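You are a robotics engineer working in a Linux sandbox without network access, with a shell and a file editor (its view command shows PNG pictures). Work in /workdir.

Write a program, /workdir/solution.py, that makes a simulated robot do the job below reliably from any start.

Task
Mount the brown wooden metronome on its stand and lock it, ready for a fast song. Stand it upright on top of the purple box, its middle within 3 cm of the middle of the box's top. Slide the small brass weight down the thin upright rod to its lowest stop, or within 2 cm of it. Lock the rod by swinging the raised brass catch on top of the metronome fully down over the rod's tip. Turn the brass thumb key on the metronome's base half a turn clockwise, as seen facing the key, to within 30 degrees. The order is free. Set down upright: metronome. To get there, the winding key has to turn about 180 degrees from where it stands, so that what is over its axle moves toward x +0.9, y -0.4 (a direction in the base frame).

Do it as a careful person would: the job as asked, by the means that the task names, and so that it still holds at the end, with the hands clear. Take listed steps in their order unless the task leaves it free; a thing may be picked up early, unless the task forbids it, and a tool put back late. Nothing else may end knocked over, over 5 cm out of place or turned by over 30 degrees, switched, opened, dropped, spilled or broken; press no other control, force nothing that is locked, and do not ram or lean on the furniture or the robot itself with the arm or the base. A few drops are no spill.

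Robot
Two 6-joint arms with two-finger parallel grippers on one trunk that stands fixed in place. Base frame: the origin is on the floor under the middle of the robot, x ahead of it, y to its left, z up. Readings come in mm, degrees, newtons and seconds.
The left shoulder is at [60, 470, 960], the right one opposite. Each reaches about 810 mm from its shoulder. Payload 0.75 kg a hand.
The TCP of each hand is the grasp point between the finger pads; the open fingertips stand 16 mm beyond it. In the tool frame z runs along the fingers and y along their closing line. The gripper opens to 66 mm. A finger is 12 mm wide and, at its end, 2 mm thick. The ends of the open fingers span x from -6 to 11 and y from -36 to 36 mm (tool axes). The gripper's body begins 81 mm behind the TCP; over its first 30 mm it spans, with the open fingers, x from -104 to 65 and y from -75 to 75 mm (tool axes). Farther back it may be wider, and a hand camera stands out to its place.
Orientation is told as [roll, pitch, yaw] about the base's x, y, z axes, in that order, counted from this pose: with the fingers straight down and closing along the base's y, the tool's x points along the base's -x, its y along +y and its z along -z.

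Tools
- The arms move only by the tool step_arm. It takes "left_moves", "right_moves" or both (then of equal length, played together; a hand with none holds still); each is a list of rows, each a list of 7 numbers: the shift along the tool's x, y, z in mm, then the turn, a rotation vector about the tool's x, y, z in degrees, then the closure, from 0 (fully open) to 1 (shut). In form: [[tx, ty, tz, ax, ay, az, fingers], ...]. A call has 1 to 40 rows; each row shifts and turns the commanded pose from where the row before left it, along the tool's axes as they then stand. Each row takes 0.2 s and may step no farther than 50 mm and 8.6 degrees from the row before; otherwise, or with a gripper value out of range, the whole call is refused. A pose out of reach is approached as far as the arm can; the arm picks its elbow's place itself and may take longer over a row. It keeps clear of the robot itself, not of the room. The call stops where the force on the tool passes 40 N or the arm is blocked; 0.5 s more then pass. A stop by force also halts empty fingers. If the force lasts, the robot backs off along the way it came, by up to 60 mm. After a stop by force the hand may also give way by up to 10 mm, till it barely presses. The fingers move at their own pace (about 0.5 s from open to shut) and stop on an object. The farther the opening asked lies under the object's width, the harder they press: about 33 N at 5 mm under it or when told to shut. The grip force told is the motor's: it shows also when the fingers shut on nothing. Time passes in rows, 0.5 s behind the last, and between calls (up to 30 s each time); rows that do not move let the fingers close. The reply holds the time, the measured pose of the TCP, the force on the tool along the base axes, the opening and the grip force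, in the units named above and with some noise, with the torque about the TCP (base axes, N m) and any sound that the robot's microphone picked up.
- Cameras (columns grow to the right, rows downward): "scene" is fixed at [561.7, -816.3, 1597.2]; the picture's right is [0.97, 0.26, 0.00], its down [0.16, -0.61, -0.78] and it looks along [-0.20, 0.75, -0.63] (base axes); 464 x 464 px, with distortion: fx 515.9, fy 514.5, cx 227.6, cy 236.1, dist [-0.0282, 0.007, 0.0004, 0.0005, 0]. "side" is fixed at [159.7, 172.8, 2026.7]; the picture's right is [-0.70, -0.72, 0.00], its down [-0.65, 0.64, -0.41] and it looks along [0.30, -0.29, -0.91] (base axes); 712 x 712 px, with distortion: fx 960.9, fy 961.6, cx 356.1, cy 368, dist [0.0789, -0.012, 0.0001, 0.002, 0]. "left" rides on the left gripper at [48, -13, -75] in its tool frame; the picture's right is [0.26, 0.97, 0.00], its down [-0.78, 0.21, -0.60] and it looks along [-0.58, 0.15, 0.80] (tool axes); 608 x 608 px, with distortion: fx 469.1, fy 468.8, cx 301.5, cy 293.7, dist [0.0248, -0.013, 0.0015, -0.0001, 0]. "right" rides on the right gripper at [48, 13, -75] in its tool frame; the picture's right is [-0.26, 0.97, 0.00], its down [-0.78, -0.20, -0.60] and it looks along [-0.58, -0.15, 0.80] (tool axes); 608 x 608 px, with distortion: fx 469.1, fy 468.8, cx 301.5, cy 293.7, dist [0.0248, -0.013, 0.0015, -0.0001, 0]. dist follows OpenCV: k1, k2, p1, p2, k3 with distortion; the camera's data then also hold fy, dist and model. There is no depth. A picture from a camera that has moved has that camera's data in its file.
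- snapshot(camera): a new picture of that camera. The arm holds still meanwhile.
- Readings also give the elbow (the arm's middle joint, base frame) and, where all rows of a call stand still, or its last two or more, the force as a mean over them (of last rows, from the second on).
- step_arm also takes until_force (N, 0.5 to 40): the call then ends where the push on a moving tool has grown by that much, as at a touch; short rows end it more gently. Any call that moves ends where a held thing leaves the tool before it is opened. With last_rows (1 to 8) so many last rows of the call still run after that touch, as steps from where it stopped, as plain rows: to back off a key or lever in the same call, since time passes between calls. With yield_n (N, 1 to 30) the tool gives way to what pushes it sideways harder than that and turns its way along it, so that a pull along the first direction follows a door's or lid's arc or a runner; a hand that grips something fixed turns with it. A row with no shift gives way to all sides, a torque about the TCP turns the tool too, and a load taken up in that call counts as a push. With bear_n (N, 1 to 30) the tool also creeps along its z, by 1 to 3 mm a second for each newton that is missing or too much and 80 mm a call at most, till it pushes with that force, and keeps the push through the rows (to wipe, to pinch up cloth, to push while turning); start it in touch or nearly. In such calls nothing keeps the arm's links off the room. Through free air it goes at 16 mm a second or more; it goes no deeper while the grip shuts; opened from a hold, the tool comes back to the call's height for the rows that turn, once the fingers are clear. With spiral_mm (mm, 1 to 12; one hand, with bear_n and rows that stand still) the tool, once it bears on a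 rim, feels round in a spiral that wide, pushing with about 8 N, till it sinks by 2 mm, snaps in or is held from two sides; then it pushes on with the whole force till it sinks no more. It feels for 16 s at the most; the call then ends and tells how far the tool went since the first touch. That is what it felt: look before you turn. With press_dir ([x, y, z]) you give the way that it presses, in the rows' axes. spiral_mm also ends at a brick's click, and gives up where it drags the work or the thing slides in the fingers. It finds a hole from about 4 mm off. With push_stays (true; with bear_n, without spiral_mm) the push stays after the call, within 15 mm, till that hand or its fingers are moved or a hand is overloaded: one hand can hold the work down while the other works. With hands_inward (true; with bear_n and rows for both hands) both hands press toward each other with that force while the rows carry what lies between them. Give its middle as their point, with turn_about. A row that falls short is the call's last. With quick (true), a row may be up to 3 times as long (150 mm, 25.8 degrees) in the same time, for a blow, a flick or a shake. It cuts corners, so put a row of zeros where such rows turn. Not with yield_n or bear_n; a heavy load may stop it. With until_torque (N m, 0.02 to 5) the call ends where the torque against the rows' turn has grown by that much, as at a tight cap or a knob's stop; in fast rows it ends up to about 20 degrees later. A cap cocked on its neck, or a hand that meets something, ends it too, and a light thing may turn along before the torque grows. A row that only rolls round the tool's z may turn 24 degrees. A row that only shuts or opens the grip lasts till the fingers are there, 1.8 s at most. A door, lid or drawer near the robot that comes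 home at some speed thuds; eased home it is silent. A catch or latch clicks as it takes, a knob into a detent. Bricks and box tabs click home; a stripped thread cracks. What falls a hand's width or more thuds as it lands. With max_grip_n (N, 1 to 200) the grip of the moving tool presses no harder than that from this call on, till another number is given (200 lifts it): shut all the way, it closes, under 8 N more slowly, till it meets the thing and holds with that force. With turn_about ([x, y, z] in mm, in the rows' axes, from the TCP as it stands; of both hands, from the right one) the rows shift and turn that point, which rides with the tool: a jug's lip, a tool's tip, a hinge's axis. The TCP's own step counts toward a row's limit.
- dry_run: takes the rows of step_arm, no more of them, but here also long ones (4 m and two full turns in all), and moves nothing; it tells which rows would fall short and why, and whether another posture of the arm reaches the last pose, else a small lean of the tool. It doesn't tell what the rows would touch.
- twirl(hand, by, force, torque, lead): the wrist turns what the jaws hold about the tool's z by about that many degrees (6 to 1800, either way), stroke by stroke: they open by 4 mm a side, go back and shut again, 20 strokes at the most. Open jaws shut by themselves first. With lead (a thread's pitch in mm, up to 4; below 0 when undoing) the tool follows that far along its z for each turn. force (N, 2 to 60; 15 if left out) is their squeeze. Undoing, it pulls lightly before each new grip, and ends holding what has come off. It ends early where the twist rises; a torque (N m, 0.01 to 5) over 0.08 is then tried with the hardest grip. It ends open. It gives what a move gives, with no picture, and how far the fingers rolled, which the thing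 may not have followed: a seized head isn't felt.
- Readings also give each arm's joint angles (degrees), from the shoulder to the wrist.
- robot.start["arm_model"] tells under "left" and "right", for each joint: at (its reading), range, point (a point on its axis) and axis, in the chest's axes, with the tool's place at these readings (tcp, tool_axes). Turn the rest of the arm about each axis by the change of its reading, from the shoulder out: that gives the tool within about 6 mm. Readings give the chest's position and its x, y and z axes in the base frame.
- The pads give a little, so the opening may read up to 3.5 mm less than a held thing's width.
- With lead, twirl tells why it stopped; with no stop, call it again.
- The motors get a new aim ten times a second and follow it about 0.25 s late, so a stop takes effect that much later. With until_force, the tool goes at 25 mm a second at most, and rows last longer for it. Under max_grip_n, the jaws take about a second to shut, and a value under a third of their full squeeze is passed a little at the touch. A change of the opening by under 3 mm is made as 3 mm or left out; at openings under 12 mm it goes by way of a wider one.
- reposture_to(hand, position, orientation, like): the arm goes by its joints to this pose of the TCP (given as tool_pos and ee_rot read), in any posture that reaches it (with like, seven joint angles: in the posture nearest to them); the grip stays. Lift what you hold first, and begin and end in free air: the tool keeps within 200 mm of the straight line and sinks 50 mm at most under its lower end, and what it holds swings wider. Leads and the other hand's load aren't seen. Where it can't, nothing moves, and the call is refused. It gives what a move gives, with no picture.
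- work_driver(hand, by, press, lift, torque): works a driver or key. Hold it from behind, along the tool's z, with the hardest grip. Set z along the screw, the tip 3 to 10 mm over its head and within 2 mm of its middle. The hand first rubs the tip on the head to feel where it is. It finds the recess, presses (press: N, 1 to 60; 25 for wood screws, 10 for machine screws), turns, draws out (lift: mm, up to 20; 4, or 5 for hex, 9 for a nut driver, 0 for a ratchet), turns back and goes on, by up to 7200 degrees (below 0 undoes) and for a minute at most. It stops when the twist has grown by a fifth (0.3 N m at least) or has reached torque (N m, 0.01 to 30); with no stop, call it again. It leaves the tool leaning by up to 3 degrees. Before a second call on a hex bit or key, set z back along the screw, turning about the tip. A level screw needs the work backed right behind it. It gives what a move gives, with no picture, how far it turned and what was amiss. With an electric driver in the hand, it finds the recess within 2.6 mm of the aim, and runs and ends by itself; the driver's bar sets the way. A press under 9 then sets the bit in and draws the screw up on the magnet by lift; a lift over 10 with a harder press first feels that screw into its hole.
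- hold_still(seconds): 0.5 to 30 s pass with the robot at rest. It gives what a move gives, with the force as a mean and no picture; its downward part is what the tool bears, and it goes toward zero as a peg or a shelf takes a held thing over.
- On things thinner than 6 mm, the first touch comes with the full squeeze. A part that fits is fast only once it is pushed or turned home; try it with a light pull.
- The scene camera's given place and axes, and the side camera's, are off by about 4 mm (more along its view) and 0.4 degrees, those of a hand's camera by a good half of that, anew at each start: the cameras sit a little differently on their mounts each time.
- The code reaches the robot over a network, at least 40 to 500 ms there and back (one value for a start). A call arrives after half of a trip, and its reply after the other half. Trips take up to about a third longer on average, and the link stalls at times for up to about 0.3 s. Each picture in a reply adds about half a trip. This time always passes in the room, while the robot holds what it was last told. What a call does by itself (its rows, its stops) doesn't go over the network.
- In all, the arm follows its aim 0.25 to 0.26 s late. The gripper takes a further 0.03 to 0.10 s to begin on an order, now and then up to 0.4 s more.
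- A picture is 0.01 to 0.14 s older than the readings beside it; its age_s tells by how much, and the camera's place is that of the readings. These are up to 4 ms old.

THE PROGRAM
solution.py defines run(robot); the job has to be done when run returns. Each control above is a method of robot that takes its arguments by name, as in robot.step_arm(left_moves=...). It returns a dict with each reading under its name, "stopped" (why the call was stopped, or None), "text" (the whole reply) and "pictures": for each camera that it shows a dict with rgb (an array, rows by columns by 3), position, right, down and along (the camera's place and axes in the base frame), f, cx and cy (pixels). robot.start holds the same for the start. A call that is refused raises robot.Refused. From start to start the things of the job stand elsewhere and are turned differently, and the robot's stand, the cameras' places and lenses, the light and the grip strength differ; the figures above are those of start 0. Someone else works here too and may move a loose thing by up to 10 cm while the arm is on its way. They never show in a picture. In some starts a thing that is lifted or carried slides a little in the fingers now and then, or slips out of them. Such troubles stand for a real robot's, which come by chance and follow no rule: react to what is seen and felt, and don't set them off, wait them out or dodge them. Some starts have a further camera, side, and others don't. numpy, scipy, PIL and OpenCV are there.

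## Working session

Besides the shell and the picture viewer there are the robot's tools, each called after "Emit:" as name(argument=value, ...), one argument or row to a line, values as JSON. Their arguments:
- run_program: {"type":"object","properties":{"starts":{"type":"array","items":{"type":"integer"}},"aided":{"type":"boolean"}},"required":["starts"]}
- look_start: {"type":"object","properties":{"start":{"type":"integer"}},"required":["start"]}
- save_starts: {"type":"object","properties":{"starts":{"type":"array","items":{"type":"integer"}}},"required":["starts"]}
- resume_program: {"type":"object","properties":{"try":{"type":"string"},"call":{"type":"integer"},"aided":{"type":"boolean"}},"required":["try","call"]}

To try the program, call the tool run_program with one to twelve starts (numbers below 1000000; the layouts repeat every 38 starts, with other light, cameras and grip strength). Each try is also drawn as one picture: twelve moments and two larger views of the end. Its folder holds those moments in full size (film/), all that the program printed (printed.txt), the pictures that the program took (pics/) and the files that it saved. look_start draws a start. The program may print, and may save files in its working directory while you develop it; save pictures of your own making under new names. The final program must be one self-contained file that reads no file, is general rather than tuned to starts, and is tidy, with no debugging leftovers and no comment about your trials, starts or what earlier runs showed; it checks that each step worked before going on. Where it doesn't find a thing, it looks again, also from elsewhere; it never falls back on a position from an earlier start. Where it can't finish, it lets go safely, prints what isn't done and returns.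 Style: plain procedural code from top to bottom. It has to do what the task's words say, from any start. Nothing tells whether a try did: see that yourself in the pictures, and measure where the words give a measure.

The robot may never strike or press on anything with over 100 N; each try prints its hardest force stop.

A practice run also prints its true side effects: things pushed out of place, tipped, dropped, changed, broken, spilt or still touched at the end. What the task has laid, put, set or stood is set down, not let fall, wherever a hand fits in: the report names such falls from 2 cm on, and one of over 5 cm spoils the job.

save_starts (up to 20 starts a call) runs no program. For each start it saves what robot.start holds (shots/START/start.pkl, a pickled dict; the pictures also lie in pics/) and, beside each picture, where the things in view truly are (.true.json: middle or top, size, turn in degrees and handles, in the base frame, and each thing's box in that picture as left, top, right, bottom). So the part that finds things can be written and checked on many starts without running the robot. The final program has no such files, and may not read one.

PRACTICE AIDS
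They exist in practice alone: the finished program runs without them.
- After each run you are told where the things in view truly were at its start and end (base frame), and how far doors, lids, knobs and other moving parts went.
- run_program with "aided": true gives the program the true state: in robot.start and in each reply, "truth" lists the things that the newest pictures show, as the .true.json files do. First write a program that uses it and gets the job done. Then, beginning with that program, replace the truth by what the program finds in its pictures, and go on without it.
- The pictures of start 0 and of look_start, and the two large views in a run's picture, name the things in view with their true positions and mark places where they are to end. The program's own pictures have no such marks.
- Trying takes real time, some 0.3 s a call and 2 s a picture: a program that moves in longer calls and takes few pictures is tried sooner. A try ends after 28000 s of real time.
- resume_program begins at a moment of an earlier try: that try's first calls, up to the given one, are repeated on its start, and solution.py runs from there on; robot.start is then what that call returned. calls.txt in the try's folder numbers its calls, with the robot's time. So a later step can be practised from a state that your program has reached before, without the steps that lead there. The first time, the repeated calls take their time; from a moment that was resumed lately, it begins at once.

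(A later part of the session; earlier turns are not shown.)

```bash
cd /workdir && cat src/c_vision.py
```

```text
# ---------------------------------------------------------------- shapes

BLOCK_EDGES = np.array([(a, a | b) for a in range(8) for b in (1, 2, 4) if not a & b])
BLOCK_FACES = np.array([(0, 4, 2), (1, 3, 5), (0, 1, 4), (2, 6, 3), (0, 2, 1), (4, 5, 6)])
FINGER_HULL = [(-4, -1, 17), (10, -1, 17), (-4, 4, 17), (10, 4, 17), (-25, 2, -48), (-25, 20, -48),
               (22, 28, -48), (26, 2, -48)]
FINGER_OUTLINE = [((-1.26, -0.36, 16), (8.03, -0.36, 16)), ((-1.26, -0.36, 16), (-19.72, 4.75, -35)),
                  ((8.03, 3.0, 16), (18.69, 23.96, -35))]


def block(x, y, z, top_x=None):
    """The corners of a block, which tapers to top_x if that is given."""
    return np.array([((top_x if k and top_x else x)[i], y[j], z[k])
                     for k in (0, 1) for j in (0, 1) for i in (0, 1)], float)


def metronome_parts(weight=153.0, catch=80.0, key=0.0):
    """The blocks of the metronome, for a height of the weight and angles of catch and key."""
    hinge = shift(*CATCH_HINGE) @ turn("x", -catch)
    return {
        "base": block((-54.5, 54.5), (-44.3, 44.3), (0, 59.8)),
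        "tower": block((-49.3, 49.3), (-14.4, 39.7), (59.8, 220.3), (-14.6, 14.6)),
        "scale": block((-11.4, 11.4), (-15.0, -13), (74.4, 206.8)),
        "rod": block((-2.2, 2.2), (-27.5, -26), (61, 215)),
        "weight": block((-9.3, 9.3), (-33.7, -22.5), (weight - 8.3, weight + 7.7)),
        "key": carried(shift(*KEY_AXLE) @ turn("y", key), block((-13.5, 13.5), (-72.5, -57), (-2.7, 2.7))),
        "catch": carried(hinge, block((-8.2, 8.2), (-35, 0), (-0.5, 2.3))),
        "left prong": carried(hinge, block((-7.5, -3.8), (-24, -13), (-14.5, -0.5))),
        "right prong": carried(hinge, block((3.8, 7.5), (-24, -13), (-14.5, -0.5))),
    }


def box_parts():
    x, y, z = BOX_SIZE
    return {"box": block((-x / 2, x / 2), (-y / 2, y / 2), (0, z))}


def shape(parts, names=None):
    """The edges of the named parts, and the face planes of all parts, which may hide them."""
    solids = np.array(list(parts.values()))
    corner = solids[:, BLOCK_FACES]
    normal = np.cross(corner[:, :, 1] - corner[:, :, 0], corner[:, :, 2] - corner[:, :, 0])
    normal /= norm(normal, axis=2, keepdims=True)
    blocks = np.array([parts[name] for name in names or parts])
    return {"blocks": blocks, "edges": blocks[:, BLOCK_EDGES].reshape(-1, 2, 3), "normal": normal,
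            "offset": (normal * corner[:, :, 0]).sum(2), "slack": 0.6}


def hidden(model, points, eye):
    """Which points the model's solids hide from the eye."""
    if "normal" not in model:
        return np.zeros(len(points), bool)
    depth = np.einsum("sfk,pk->psf", model["normal"], points) - model["offset"] + 0.3
    rate = np.einsum("sfk,pk->psf", model["normal"], eye - points)
    cross = -depth / np.where(abs(rate) < 1e-9, 1e-9, rate)
    return (np.where(rate < 0, cross, 0).max(2) < np.where(rate >= 0, cross, 1).min(2)).any(1)


# ---------------------------------------------------------------- pictures

def camera_pose(picture):
    u, _, v = np.linalg.svd(np.c_[picture["right"], picture["down"], picture["along"]])
    pose = shift(*picture["position"])
    pose[:3, :3] = u @ v
    return pose


def prepared(picture, eye):
    """A picture with its gradients; eye is the camera's pose in the frame in which poses are wanted."""
    smooth = cv2.GaussianBlur(np.asarray(picture["rgb"], np.float32), (0, 0), 1.0)
    logs = np.log(smooth + 12)
    free = np.zeros(smooth.shape[:2], np.uint8)
    free[4:-4, 4:-4] = 1
    return {"rgb": smooth, "gx": cv2.Sobel(logs, -1, 1, 0) / 8, "gy": cv2.Sobel(logs, -1, 0, 1) / 8,
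            "free": free, "eye": eye, "from_base": inv(eye), "maps": {},
            "focal": np.array([picture["f"], picture.get("fy", picture["f"])]),
            "centre": np.array([picture["cx"], picture["cy"]]), "dist": picture.get("dist", np.zeros(5))}


def pixels(view, pose, points):
    p = carried(view["from_base"] @ pose, points)
    xy = np.clip(p[..., :2] / np.maximum(p[..., 2:], 1), -20, 20)
    x, y = np.moveaxis(np.clip(xy, -0.8, 0.8), -1, 0)
    k1, k2, p1, p2, k3 = view["dist"]
    r = x * x + y * y
    bend = np.stack([2 * p1 * x * y + p2 * (r + 2 * x * x), p1 * (r + 2 * y * y) + 2 * p2 * x * y], -1)
    return (xy * (1 + r * (k1 + r * (k2 + r * k3)))[..., None] + bend) * view["focal"] + view["centre"]


def ground_point(view, pixel, z):
    """Where the ray through a pixel meets the height z."""
    flat = cv2.undistortPoints(((pixel - view["centre"]) / view["focal"]).reshape(1, 1, 2), np.eye(3),
                               np.asarray(view["dist"], float)).ravel()
    ray, origin = view["eye"][:3, :3] @ np.r_[flat, 1], view["eye"][:3, 3]
    return origin + ray * (z - origin[2]) / min(ray[2], -1e-3)


def read(image, places):
    places = places.astype(np.float32)
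    return cv2.remap(image, places[..., 0], places[..., 1], cv2.INTER_LINEAR)


def silhouette(view, pose, blocks):
    mask = np.zeros_like(view["free"])
    for corners in blocks:
        cv2.fillConvexPoly(mask, cv2.convexHull(pixels(view, pose, corners).round().astype(np.int32)), 1)
    return mask


def ignore(view, pose, blocks, margin):
    """Leave what these blocks cover out of all fits."""
    view["free"] &= 1 - cv2.dilate(silhouette(view, pose, blocks), np.ones((2 * margin + 1,) * 2))
    view["maps"] = {}


def ignore_arm(view, arm):
    centres, radii = arm_balls(arm["hand"], joints_of(arm))
    centres = np.r_[centres, np.linspace(shoulder(arm["hand"]), centres[-7], 7)]
    sizes = (np.r_[radii, np.full(7, 45)] + 10) * view["focal"][0] / np.maximum(carried(view["from_base"], centres)[:, 2], 100)
    for (x, y), size in zip(pixels(view, np.eye(4), centres), sizes):
        cv2.circle(view["free"], (int(x), int(y)), int(size), 0, -1)


def purple(view):
    r, g, b = np.moveaxis(view["rgb"], 2, 0)
    return (b > 1.12 * g + 2) & (r > 1.05 * g) & (b > 0.55 * r)


def wooden(view):
    r, g, b = np.moveaxis(view["rgb"], 2, 0)
    return (r > 1.12 * g) & (g > 0.92 * b) & (r > 1.25 * b)


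# ---------------------------------------------------------------- fitting a shape to a picture's edges

def edge_pieces(view, pose, model, length):
    """The model's visible edges, cut into pieces of about that many pixels."""
    edges = model["edges"]
    ends = pixels(view, pose, edges)
    span = np.minimum(norm(ends[:, 1] - ends[:, 0], axis=1), 1500)
    count = np.where(span < length / 4, 0, np.maximum(1, np.round(span / length))).astype(int)
    edge = np.repeat(np.arange(len(edges)), count)
    index = np.arange(len(edge)) - np.repeat(np.cumsum(count) - count, count)
    share = np.c_[index + 0.1, index + 0.9] / count[edge, None]
    pieces = edges[edge, :1] + share[..., None] * (edges[edge, 1:] - edges[edge, :1])
    eye = (inv(pose) @ view["eye"])[:3, 3]
    return pieces[~hidden(model, pieces.reshape(-1, 3), eye).reshape(-1, 2).any(1)]


def edge_maps(view, shrink, pad):
    """For twelve directions, how clearly an edge of that direction passes near each pixel."""
    if (shrink, pad) not in view["maps"]:
        gx, gy, free = (cv2.resize(view[name], None, fx=1 / shrink, fy=1 / shrink, interpolation=cv2.INTER_AREA)
                        for name in ("gx", "gy", "free"))
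        xx, yy, xy = (gx * gx).mean(2), (gy * gy).mean(2), (gx * gy).mean(2)
        maps = []
        for angle in np.arange(12) * math.pi / 6:
            match = np.maximum(0, ((xx - yy) * math.cos(angle) + 2 * xy * math.sin(angle)) / (xx + yy + 1e-9))
            clear = cv2.dilate(match ** 3 * (xx + yy) / (xx + yy + 0.025 ** 2), np.ones((3, 3)))
            clear = cv2.GaussianBlur(clear, (0, 0), 1.0)
            clear = np.where(free > 0, clear - cv2.blur(clear, (25, 25)), 0.05)
            maps.append(np.pad(clear, pad, constant_values=0.05).astype(np.float32))
        view["maps"][shrink, pad] = maps
    return view["maps"][shrink, pad]


def best_slide(view, pose, model, reach, shrink):
    """Slide the model's outline over the picture: the best score and its shift in pixels."""
    r = int(reach / shrink)
    maps = edge_maps(view, shrink, 2 * r)
    ends = pixels(view, pose, edge_pieces(view, pose, model, 4 * shrink + 2))
    along = ends[:, 1] - ends[:, 0]
    direction = np.round(np.arctan2(along[:, 1], along[:, 0]) / math.pi * 12 + 6).astype(int) % 12
    corner = np.round((ends.mean(1) + 0.5) / shrink - 0.5).astype(int) + r
    length = norm(along, axis=1).astype(np.float32)
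    total = np.zeros((2 * r + 1, 2 * r + 1), np.float32)
    for (x, y), d, w in zip(corner, direction, length):
        if 0 <= x < maps[0].shape[1] - 2 * r and 0 <= y < maps[0].shape[0] - 2 * r:
            total += maps[d][y:y + 2 * r + 1, x:x + 2 * r + 1] * w
    y, x = np.unravel_index(total.argmax(), total.shape)
    return total[y, x] / max(length.sum(), 1), np.array([x - r, y - r]) * shrink


def nearest_edges(view, pose, pieces, reach):
    """For each piece: its normal, the distance to the picture's edge, that edge's clearness, the length seen."""
    ends = pixels(view, pose, pieces)
    along = ends[:, 1] - ends[:, 0]
    length = np.maximum(norm(along, axis=1), 1e-6)
    normal = np.c_[-along[:, 1], along[:, 0]] / length[:, None]
    offsets = np.arange(-reach - 1, reach + 1.1, 0.5)
    line = ends[:, :1] + np.linspace(0, 1, 6)[:, None] * along[:, None]
    grid = (line[:, :, None] + offsets[:, None] * normal[:, None, None]).reshape(len(pieces), -1, 2)
    slope = read(view["gx"], grid) * normal[:, :1, None] + read(view["gy"], grid) * normal[:, 1:, None]
    strength = np.sqrt((slope.reshape(len(pieces), 6, -1, 3).mean(1) ** 2).mean(2))
    clear = strength ** 2 / (strength ** 2 + 0.02 ** 2)
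    peak = (strength[:, 1:-1] >= strength[:, :-2]) & (strength[:, 1:-1] > strength[:, 2:])
    merit = peak * (clear * strength ** 0.3)[:, 1:-1] * np.exp(-(offsets[1:-1] / reach) ** 2)
    rows, best = np.arange(len(pieces)), merit.argmax(1) + 1
    before, top, after = (strength[rows, best + i] for i in (-1, 0, 1))
    seen = read(view["free"], ends).min(1) > 0
    found = seen & (merit.max(1) > 0)
    distance = offsets[best] + 0.25 * (before - after) / np.minimum(before - 2 * top + after, -1e-9)
    return normal, np.where(found, distance, 0), clear[rows, best] * found, length * seen


def refine(view, pose, model, spread, reaches=(10, 7, 5, 4, 3, 3), length=20, expected=None):
    """Draw the model onto the picture's edges; spread is the covariance of its six axes about the expected pose.

    Returns the pose with its covariance, the share of the visible outline that lies on edges, and that
    length in pixels.
    """
    expected, stiffness = pose if expected is None else expected, inv(spread)
    nudges = [stepped(d) for d in 0.1 * np.eye(6)]
    for reach in reaches:
        pieces = edge_pieces(view, pose, model, length)
        if len(pieces) < 4:
            return {"pose": pose, "spread": spread, "share": 0.0, "length": 0.0}
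        normal, distance, clear, seen = nearest_edges(view, pose, pieces, reach)
        middle = pieces.mean(1)
        here = pixels(view, pose, middle)
        slope = np.stack([((pixels(view, pose @ n, middle) - here) * normal).sum(1) / 0.1 for n in nudges], 1)
        noise = 1 + model.get("slack", 0) * view["focal"][0] / norm(carried(view["from_base"] @ pose, middle), axis=1)
        step, pull = np.zeros(6), stiffness @ step_between(expected, pose)
        for _ in range(6):
            w = clear * seen / length / (noise * (1 + ((distance - slope @ step) / (0.3 * reach * noise ** 0.5)) ** 2)) ** 2
            firmness = slope.T @ (w[:, None] * slope) + stiffness
            step = np.linalg.solve(firmness, slope.T @ (w * distance) - pull)
        pose = pose @ stepped(step)
    matched = (seen * clear * np.exp(-((distance - slope @ step) / (1.7 * noise ** 0.5)) ** 2)).sum()
    return {"pose": pose, "spread": inv(firmness), "share": matched / max(seen.sum(), 1), "length": matched}


def spreads(*deviations):
    return np.diag(np.square(deviations, dtype=float))


def rough_poses(view, guess, model, reach):
    """The likeliest poses of a model whose outline lies within reach pixels of the guess."""
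    middle = carried(view["from_base"] @ guess, model["blocks"].mean((0, 1)))
    ray = middle / norm(middle)
    starts = []
    for roll in (-6, -3, 0, 3, 6):
        for scale in (0.92, 1, 1.08):
            moved = shift(*(middle * scale)) @ stepped(np.r_[0, 0, 0, ray * roll]) @ shift(*-middle)
            score, slide = best_slide(view, view["eye"] @ moved @ view["from_base"] @ guess, model, reach, 4)
            aim = ray / max(ray[2], 0.3) + np.r_[slide / view["focal"], 0]
            swing = stepped(np.r_[0, 0, 0, np.degrees(np.cross(ray, aim / norm(aim)))])
            starts.append((score, view["eye"] @ swing @ moved @ view["from_base"] @ guess))
    return [guess] + [pose for _, pose in sorted(starts, key=lambda s: -s[0])[:5]]


def search_table(views, model, colour, z, places, yaws, spread, slop=0.2):
    """The best upright pose at height z within spread of one of the places, judged in all the views.

    The cameras may be turned by about slop degrees from how they are told.
    """
    top = model["blocks"][..., 2].max()
    starts = []
    for view in views:
        found = []
        reach = spread * view["focal"][0] / norm(view["eye"][:3, 3] - np.r_[np.mean(places, 0), z])
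        for x, y in places:
            for yaw in yaws:
                pose = standing(x, y, z, yaw)
                score, slide = best_slide(view, pose, model, reach, 2)
                point = ground_point(view, pixels(view, pose, (0, 0, top / 3)) + slide, z + top / 3)
                found.append((score, standing(point[0], point[1], z, yaw)))
        starts += [pose for _, pose in sorted(found, key=lambda s: -s[0])[:16]]
    best = {"score": -1.0}
    masks = [colour(view) for view in views]
    for pose in starts:
        fits = []
        for view, mask in zip(views, masks):
            fit = refine(view, pose, model, spreads(30, 30, 7.5 * slop, slop, slop, 10), (6, 4, 3, 2, 2), 10)
            inside = (silhouette(view, fit["pose"], model["blocks"]) & view["free"]) > 0
            whole = read(view["free"], pixels(view, fit["pose"], model["blocks"])).mean()
            score = fit["share"] * min(1, (mask & inside).sum() / (0.6 * inside.sum() + 1)) * min(1, whole / 0.7)
            fits.append((score, fit["pose"]))
        weight = np.array([score for score, _ in fits]) ** 6 + 1e-12
        score = 0.5 * (max(s for s, _ in fits) + np.mean([s for s, _ in fits]))
        if score > best["score"]:
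            mean = np.average([p for _, p in fits], 0, weight)
            best = {"score": score, "pose": standing(mean[0, 3], mean[1, 3], z, yaw_of(mean))}
    return best



# ---------------------------------------------------------------- the hands' cameras

def on_both_fingers(points, gap):
    points = np.asarray(points, float) + (0, gap / 2, 0)
    return np.array([points, points * (1, -1, 1)])


def fit_mount(picture, told):
    """Where the camera truly sits on the hand, from the outline of the open fingers."""
    view = prepared(picture, told)
    model = {"edges": on_both_fingers(FINGER_OUTLINE, 66).reshape(-1, 2, 3)}
    fits = [refine(view, shift(*start), model, spreads(2, 1.5, 2.5, 0.2, 0.2, 0.2), (14, 9, 6, 4, 3, 3))
            for start in np.r_[np.zeros((1, 3)), 3 * np.eye(3), -3 * np.eye(3)]]
    best = max(fits, key=lambda fit: fit["share"] - 0.003 * norm(fit["pose"][:3, 3]))
    return {"mount": inv(best["pose"]) @ told, "share": best["share"]}


def hand_view(arm):
    """A new picture from the hand, with its fingers left out."""
    picture = arm["robot"].snapshot(camera=arm["hand"])["pictures"][arm["hand"]]
    take_pose(arm, camera_pose(picture) @ inv(arm["told mount"]))
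    if arm["gap"] > 65 and arm["camera"]["share"] < 0.9:
        arm["camera"] = max(arm["camera"], fit_mount(picture, arm["told mount"]), key=lambda fit: fit["share"])
    view = prepared(picture, pose_of(arm) @ arm["camera"]["mount"])
    ignore(view, pose_of(arm), on_both_fingers(FINGER_HULL, arm["gap"]), 3)
    return view


# ---------------------------------------------------------------- what is believed
# One Kalman filter holds the offsets of both arms' joint readings, the places (x, y, z, yaw) of the two
# things, and the error (x, y) that each fixed camera makes in all places alike.

SLOTS = {"left": slice(0, 6), "right": slice(6, 12), "metronome": slice(12, 16), "box": slice(16, 20),
         "scene": slice(20, 22), "side": slice(22, 24)}
FIRST_SPREAD = spreads(*(1.0, 1.1, 1.3, 2.7, 2.0, 3.0) * 2, *(500, 500, 1, 180) * 2, 9, 9, 5, 5)
LOOSE = spreads(40, 40, 0, 12)
RESTARTS = np.array([(0, 0, 4, 0), (0, 0, 9, 0), (0, 0, 0, 3), (0, 0, 0, 7), (6, 0, 0, 0), (0, 6, 0, 0)])


def place_of(job, name):
    return standing(*job["mean"][SLOTS[name]])


def believe(job, name, pose, mm, deg):
    """Start afresh with a thing's place."""
    slot = SLOTS[name]
    job["mean"][slot] = *pose[:3, 3], yaw_of(pose)
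    job["spread"][slot], job["spread"][:, slot] = 0, 0
    job["spread"][slot, slot] = spreads(mm, mm, 0.7, deg)


def believe_held(job, arm, held, z):
    """Take the metronome to be where the hand holds it, at height z, as surely as the arm's joints are known."""
    poses = [tool_pose(arm["hand"], joints_of(arm) + d) @ inv(held) for d in 0.01 * np.eye(7, 6, -1)]
    places = np.array([(*pose[:2, 3], z, yaw_of(pose)) for pose in poses])
    slot, change = SLOTS["metronome"], np.eye(len(job["mean"]))
    change[slot] = 0
    change[slot, SLOTS[arm["hand"]]] = 100 * wrap(places[1:] - places[0]).T
    job["mean"][slot], job["spread"] = places[0], change @ job["spread"] @ change.T
    job["spread"][slot, slot] += spreads(5, 5, 0.7, 2.5)


def doubt(job, name, mm, deg):
    job["spread"][SLOTS[name], SLOTS[name]] += spreads(mm, mm, 0, deg)


def confirm(job, camera, name, found):
    """Learn from a fixed camera's fit of a thing, if it agrees with what is believed; tells whether it does."""
    slope = np.zeros((3, len(job["mean"])))
    slope[:, SLOTS[name]], slope[:, SLOTS[camera]] = np.eye(4)[[0, 1, 3]], np.eye(3, 2)
    miss = np.r_[found["pose"][:2, 3], yaw_of(found["pose"])] - slope @ job["mean"]
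    miss[2] = wrap(miss[2], 180 if name == "box" else 360)
    firmness = inv(slope @ job["spread"] @ slope.T + spreads(4.5, 4.5, 3))
    if found["score"] < 0.5 or miss @ firmness @ miss > 20:
        return False
    gain = job["spread"] @ slope.T @ firmness
    job["mean"] += gain @ miss
    job["spread"] -= gain @ slope @ job["spread"]
    return True


def sensitivity(job, arm, name):
    """How the thing's apparent pose depends on the filter's values, and the covariance of all other errors."""
    tool, thing, place = pose_of(arm), place_of(job, name), job["mean"][SLOTS[name]]
    slope = np.zeros((6, len(job["mean"])))
    slope[:, SLOTS[arm["hand"]]] = np.transpose(
        [step_between(thing, tool @ inv(tool_pose(arm["hand"], joints_of(arm) + d)) @ thing) for d in 0.01 * np.eye(6)])
    slope[:, SLOTS[name]] = np.transpose([step_between(thing, standing(*(place + d))) for d in 0.01 * np.eye(4)])
    other = np.transpose([step_between(thing, tool @ stepped(d) @ inv(tool) @ thing) for d in 0.01 * np.eye(6)])
    return 100 * slope, 1e4 * other @ spreads(1.3, 1.3, 1.3, 0.4, 0.4, 0.4) @ other.T


def sight(job, arm, view, name, model):
    """Fit a thing in a hand's picture and learn from it; returns its pose as that hand sees it, or None.

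    The thing is taken either to be where it is believed to be, or to have been moved.
    """
    guess, tool = place_of(job, name), pose_of(arm)
    slope, noise = sensitivity(job, arm, name)

    def attempt(start, moved):
        prior = job["spread"].copy()
        prior[SLOTS[name], SLOTS[name]] += moved * LOOSE
        spread = slope @ prior @ slope.T + noise
        fit = refine(view, start, model, spread, expected=guess)
        step = step_between(guess, fit["pose"])
        merit = (1.2 - 0.2 * moved) * fit["length"] * fit["share"] / (1 + (step @ inv(spread) @ step / 50) ** 2)
        return dict(fit, merit=merit, moved=moved, prior=prior, before=spread, step=step)

    fits = [attempt(start, moved) for start in rough_poses(view, guess, model, 100) for moved in (0, 1)]
    fit = max(fits, key=lambda f: f["merit"])
    fits += [attempt(fit["pose"] @ standing(*sign * nudge), fit["moved"]) for nudge in RESTARTS for sign in (-1, 1)]
    fit = max(fits, key=lambda f: f["merit"])
    view["fit"] = fit
    if fit["share"] < 0.6 or fit["length"] < 400:
        return None
    gain = fit["prior"] @ slope.T @ inv(fit["before"])
    job["mean"] += gain @ fit["step"]
    job["spread"][:] = fit["prior"] - gain @ (fit["before"] - fit["spread"]) @ gain.T
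    view["eye"] = pose_of(arm) @ inv(tool) @ view["eye"]
    view["from_base"] = inv(view["eye"])
    return pose_of(arm) @ inv(tool) @ fit["pose"]


# ---------------------------------------------------------------- reading the movable parts

BRASS_PARTS = {"weight": (("weight",), np.arange(WEIGHT_LOWEST - 4, 202, 2)),
               "catch": (("catch", "left prong", "right prong"), np.arange(-4, 85, 4)),
               "key": (("key",), np.arange(-90, 90, 5))}


def outline_match(view, pose, model, reach=3):
    """The length of the model's outline that lies on edges, and its whole visible length."""
    pieces = edge_pieces(view, pose, model, 10)
    if len(pieces) == 0:
        return 0.0, 0.0
    _, distance, clear, seen = nearest_edges(view, pose, pieces, reach)
    return (seen * clear * np.exp(-(1.5 * distance / reach) ** 2)).sum(), seen.sum()


def gauge(view, pose, state, name):
    """The height or angle of a brass part, from its colour and outline; None if the picture doesn't tell."""
    names, values = BRASS_PARTS[name]
    case = silhouette(view, pose, [metronome_parts()[part] for part in ("base", "tower")]) > 0
    free = view["free"] > 0
    if not (case & free).any():
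        return None
    yellow = np.log((view["rgb"][..., 1] + 4) / (view["rgb"][..., 2] + 4))
    brass = np.clip((yellow - np.median(yellow[case & free]) - 0.1) / 0.3, 0, 1)
    if (inv(pose) @ view["eye"])[1, 3] > -15:
        free &= ~case
    rows = []
    for value in values:
        model = shape(metronome_parts(**dict(state, **{name: value})), names)
        whole = silhouette(view, pose, model["blocks"]) > 0
        inside = read(view["free"], pixels(view, pose, model["blocks"])).mean()
        rows.append((brass[whole & free].sum(), (whole & free).sum(), *outline_match(view, pose, model), inside))
    colour, area, matched, length, inside = np.transpose(rows)
    score = (colour - 0.4 * area) / (area.max() + 1) + (matched - 0.3 * length) / (length.max() + 1)
    best = score.argmax()
    view["gauge"] = name, values[best], score[best], colour[best] / (area[best] + 1), area[best], matched[best] / (length[best] + 1), inside[best], score[best] - score[abs(values - values[best]) > 12].max()
    if inside[best] < 0.7 or area.max() < 150 or colour[best] < 0.4 * area[best] - 40 or matched[best] < 0.35 * length[best] - 10:
        return None
    return float(values[best])
```

```bash
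cd /workdir && cat src/d_plan.py
```

```text
# ---------------------------------------------------------------- the hand's ways, in the metronome's frame
# Each way begins with a far and a near place from which the hand's camera looks. At azimuth 0 the hand
# comes from the front, at 180 from behind.

def fingertip(y, z, pitch, azimuth=0):
    """Tool pose with the lowest corner of the fingertips at y, z in the rod's plane."""
    return shift(0, y, z) @ aimed(90 + azimuth, pitch) @ shift(-8, 0, -16)


def around(distance, z, pitch, azimuth):
    """Tool pose with the fingertips that far short of the tower's middle."""
    return shift(0, TOWER_MIDDLE, 0) @ turn("z", azimuth) @ fingertip(-distance, z, pitch)


def grasp_way(pitch, azimuth):
    """Takes the tower over the metronome's centre of mass."""
    last = {0: 11.5, 90: 3, 180: -8.5}[abs(azimuth)]
    return [around(distance, z, pitch, azimuth)
            for distance, z in ((155, 100 + 1.8 * pitch), (80, 143 + pitch), (42, 181), (last, 179))]


def weight_way(pitch, azimuth=0):
    """Straddles the rod between the weight and the catch, and comes down on the weight."""
    stops = (-140, 100 + 1.8 * pitch), (-75, 135 + pitch), (-42, 171), (-28.5, 170), (-28.5, WEIGHT_LOWEST - 2)
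    return [fingertip(y, z, pitch, azimuth) for y, z in stops]


def catch_way(pitch, azimuth):
    """Comes down behind the raised catch and follows it through its arc."""
    stops = (8, 274), (8, 251), (-8, 249), (-18, 243), (-25, 232), (-27.5, 224), (-27.5, 218)
    return [around(distance, z, pitch, azimuth) for distance, z in ((155, 110 + 1.8 * pitch), (95, 195 + 0.7 * pitch), (70, 274))] \
        + [fingertip(y, z, pitch, azimuth) for y, z in stops]


def key_pose(y, angle):
    """Level tool on the key's axle, its fingers lying flat on a key that stands at this angle."""
    return shift(KEY_AXLE[0], y, KEY_AXLE[2]) @ aimed(90, 0, angle - 90)


def key_way(start, end):
    return [key_pose(y, start) for y in (-185, -140, -71)] + [key_pose(-71, a) for a in np.linspace(start, end, 7)[1:]] \
        + [key_pose(-140, end)]


def room_between(metronome, box):
    """The room between the footprints of the two things; under 0 where they overlap."""
    outlines = carried(metronome, FOOTPRINT), carried(box, box_parts()["box"])
    own, other = (outline @ np.c_[metronome[:3, :2], box[:3, :2]] for outline in outlines)
    return np.maximum(own.min(0) - other.max(0), other.min(0) - own.max(0)).max()


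def carry_way(start, goal, box):
    """The poses of the carried metronome: low over the table, and just clear of the box where that is near."""
    length, swing = level_distance(start, goal), wrap(yaw_of(goal) - yaw_of(start))
    shares = np.linspace(0, 1, 2 + int(max(length / 24, abs(swing) / 15)))
    poses = [standing(*(start[:3, 3] + s * (goal[:3, 3] - start[:3, 3])), yaw_of(start) + s * swing) for s in shares]
    for pose in poses:
        pose[2, 3] = TABLE_Z + 20 + (BOX_SIZE[2] + 5) * np.clip((75 - room_between(pose, box)) / 35, 0, 1)
    return poses


# ---------------------------------------------------------------- planning

def obstacles_for(hand, metronome, box, touching=False):
    """What an arm has to keep clear of: the box, the other arm, the room's sides, the table's far part."""
    far = max(metronome[0, 3], box[0, 3]) + 140
    blocks = [(box, (-48, -75, 0), (48, 75, 65)), (shift(0, 470 * MIRROR[hand], 0), (-60, -80, 900), (400, 80, 1500)),
              (np.eye(4), (-999, 660, 0), (2000, 999, 2000)), (np.eye(4), (-999, -999, 0), (2000, -660, 2000)),
              (np.eye(4), (far, -999, 0), (2000, 999, TABLE_Z + 130))]
    if not touching:
        blocks += [(metronome, (-55, -75, 0), (55, 45, 60)), (metronome, (-45, -45, 60), (45, 40, 262))]
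    return [(pose, np.array(low), np.array(high)) for pose, low, high in blocks]


def ease(hand, poses, obstacles=None):
    """How easily an arm follows these poses (up to 1; under 0 it can't), and its posture at the first.

    An empty hand has obstacles, and goes the same way back; the friction of a stretched arm then reads as a large
    force. A hand without obstacles is loaded, and the shoulder must be strong enough wherever it has to lift.
    """
    best = -1, None
    for first in postures(hand, poses[0]):
        path = joint_path(hand, poses, first)
        if path is None:
            continue
        path = np.array(path)
        span = 2 * 303 * np.cos(np.radians(path[:, 2] - ELBOW_BEND) / 2)
        margins = [1, (np.minimum(path - JOINT_LIMITS[:, 0], JOINT_LIMITS[:, 1] - path).min() - 5) / 15,
                   (path[:, 2].min() - 36) / 24, (span.min() - 170) / 60, (abs(path[:, 4]).min() - 8) / 12]
        if obstacles is None:
            lifting = [path[0]] + [a for a, b in zip(path[1:], path[2:-1]) if b[1] < a[1]]
            margins += [(SHOULDER_LIFTS - shoulder_load(hand, joints)) / 40 for joints in lifting]
        elif min(margins) > 0:
            margins += [(path[:, 2].min() - 44) / 18, (min(clearance(hand, q, obstacles) for q in path) - 2) / 10]
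        score = min(margins) - abs(path[:, 3]).max() / 2000
        best = max(best, (score, path[0]), key=lambda b: b[0])
    return best


def cost_of(step):
    return 0.5 + 2 * (1 - step["score"]) ** 2 + 0.7 / step["score"]


def ways_for(kind, key_turn):
    """The ways to do a kind of step, each under its pitch and azimuth, with how well it suits."""
    if kind == "key":
        return {(0, 0): (key_way(*key_turn), 1)}
    steep, any_pitch = (40, 30, 50, 20), (30, 20, 40, 10, 50, 0)
    make, sides = {
        "catch": (catch_way, {0: (1, steep), 45: (0.85, steep), 90: (0.8, steep + (10, 0)), 135: (0.8, steep),
                              180: (0.8, steep)}),
        "weight": (weight_way, {0: (1, (30, 20, 37, 10))}),
        "carry": (grasp_way, {0: (1, any_pitch), 90: (0.75, steep + (10,)), 180: (1, any_pitch)})}[kind]
    return {(pitch, wrap(sign * azimuth)): (make(pitch, sign * azimuth), merit - 0.02 * rank)
            for azimuth, (merit, pitches) in sides.items() for sign in (-1, 1) for rank, pitch in enumerate(pitches)}


def offers(kind, ways, metronome, box, failures):
    """The steps of one kind that an arm can do on the metronome in this pose, the easiest first."""
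    found = []
    for hand in HANDS:
        obstacles = obstacles_for(hand, metronome, box, True)[kind == "key":]
        for angles, (way, merit) in ways.items():
            score, joints = ease(hand, [metronome @ pose for pose in way], obstacles)
            if score > 0:
                name = kind, hand, *angles
                found.append({"kind": kind, "hand": hand, "name": name, "way": way, "joints": joints,
                              "score": score * merit * 0.6 ** failures.count(name)})
    return sorted(found, key=cost_of)


def resting_places(metronome, box):
    """Where the metronome stands, and where it may be put: on the box, or on the table between the two."""
    (x, y), (box_x, box_y) = metronome[:2, 3], box[:2, 3]
    nearest = min(x, box_x, TABLE_NEAREST)
    spots = [(x, y)] + [(a, b) for a in (nearest, nearest + 70) if a < max(x, box_x)
                        for b in np.linspace(y, box_y, 2 + int(abs(box_y - y) / 80))]
    places = [metronome]
    for yaw in yaw_of(metronome) + np.arange(0, 360, 15):
        places.append(standing(box_x, box_y, TABLE_Z + BOX_SIZE[2], yaw))
        relays = [] if is_raised(metronome) else [standing(*spot, TABLE_Z, yaw) for spot in spots]
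        places += [relay for relay in relays if room_between(relay, box) > 20]
    return places


def carry_ease(step, start, goal, box):
    path = [start] + carry_way(start, goal, box) + [goal]
    return ease(step["hand"], [pose @ step["way"][-1] for pose in path])[0]


def plan(metronome, box, todo, key_turn, failures):
    """The cheapest list of steps that does what is left; the metronome may be set down and taken anew on the way.

    The catch comes first, since it only closes over a rod that stands upright, and the key comes last, since
    a wound metronome swings unless it is locked.
    """
    ways = {kind: ways_for(kind, key_turn) for kind in ("catch", "weight", "key", "carry")}
    places, known = resting_places(metronome, box), {}

    def possible(kind, place):
        if (kind, place) not in known:
            known[kind, place] = offers(kind, ways[kind], places[place], box, failures)
        return known[kind, place]

    if "catch" in todo and possible("catch", 0):
        return possible("catch", 0)[:1]
    queue, done, order = [(0, 0, 0, tuple(todo), [])], set(), itertools.count(1)
    while queue:
        cost, _, place, left, steps = heapq.heappop(queue)
        last = steps[-1] if steps else {}
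        if (place, left) in done:
            continue
        if "goal" in last and not last["weighed"]:
            score = min(last["score"], carry_ease(last, last["start"], last["goal"], box))
            if score > 0:
                weighed = dict(last, score=score, weighed=True)
                heapq.heappush(queue, (cost + cost_of(weighed) - cost_of(last), next(order), place, left, steps[:-1] + [weighed]))
            continue
        if not left:
            return steps
        done.add((place, left))
        here = places[place]
        moves = [(step, place, left[0], 0) for step in possible(left[0], place)[:1] if left[0] != "carry"]
        grips = {step["name"]: step for step in possible("carry", place)}
        for goal, there in list(enumerate(places))[1:]:
            if is_raised(there) or not is_raised(here):
                extra = 1.5 + abs(wrap(yaw_of(there) - yaw_of(here))) / 300 + level_distance(here, there) / 1000
                moves += [(dict(grips[end["name"]], score=min(grips[end["name"]]["score"], end["score"]), start=here, goal=there, weighed=False),
                           goal, "carry" if is_raised(there) else None, extra)
                          for end in possible("carry", goal) if end["name"] in grips]
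        for step, goal, finished, extra in moves:
            rest = tuple(kind for kind in left if kind != finished)
            heapq.heappush(queue, (cost + cost_of(step) + extra, next(order), goal, rest, steps + [step]))
    return None
```

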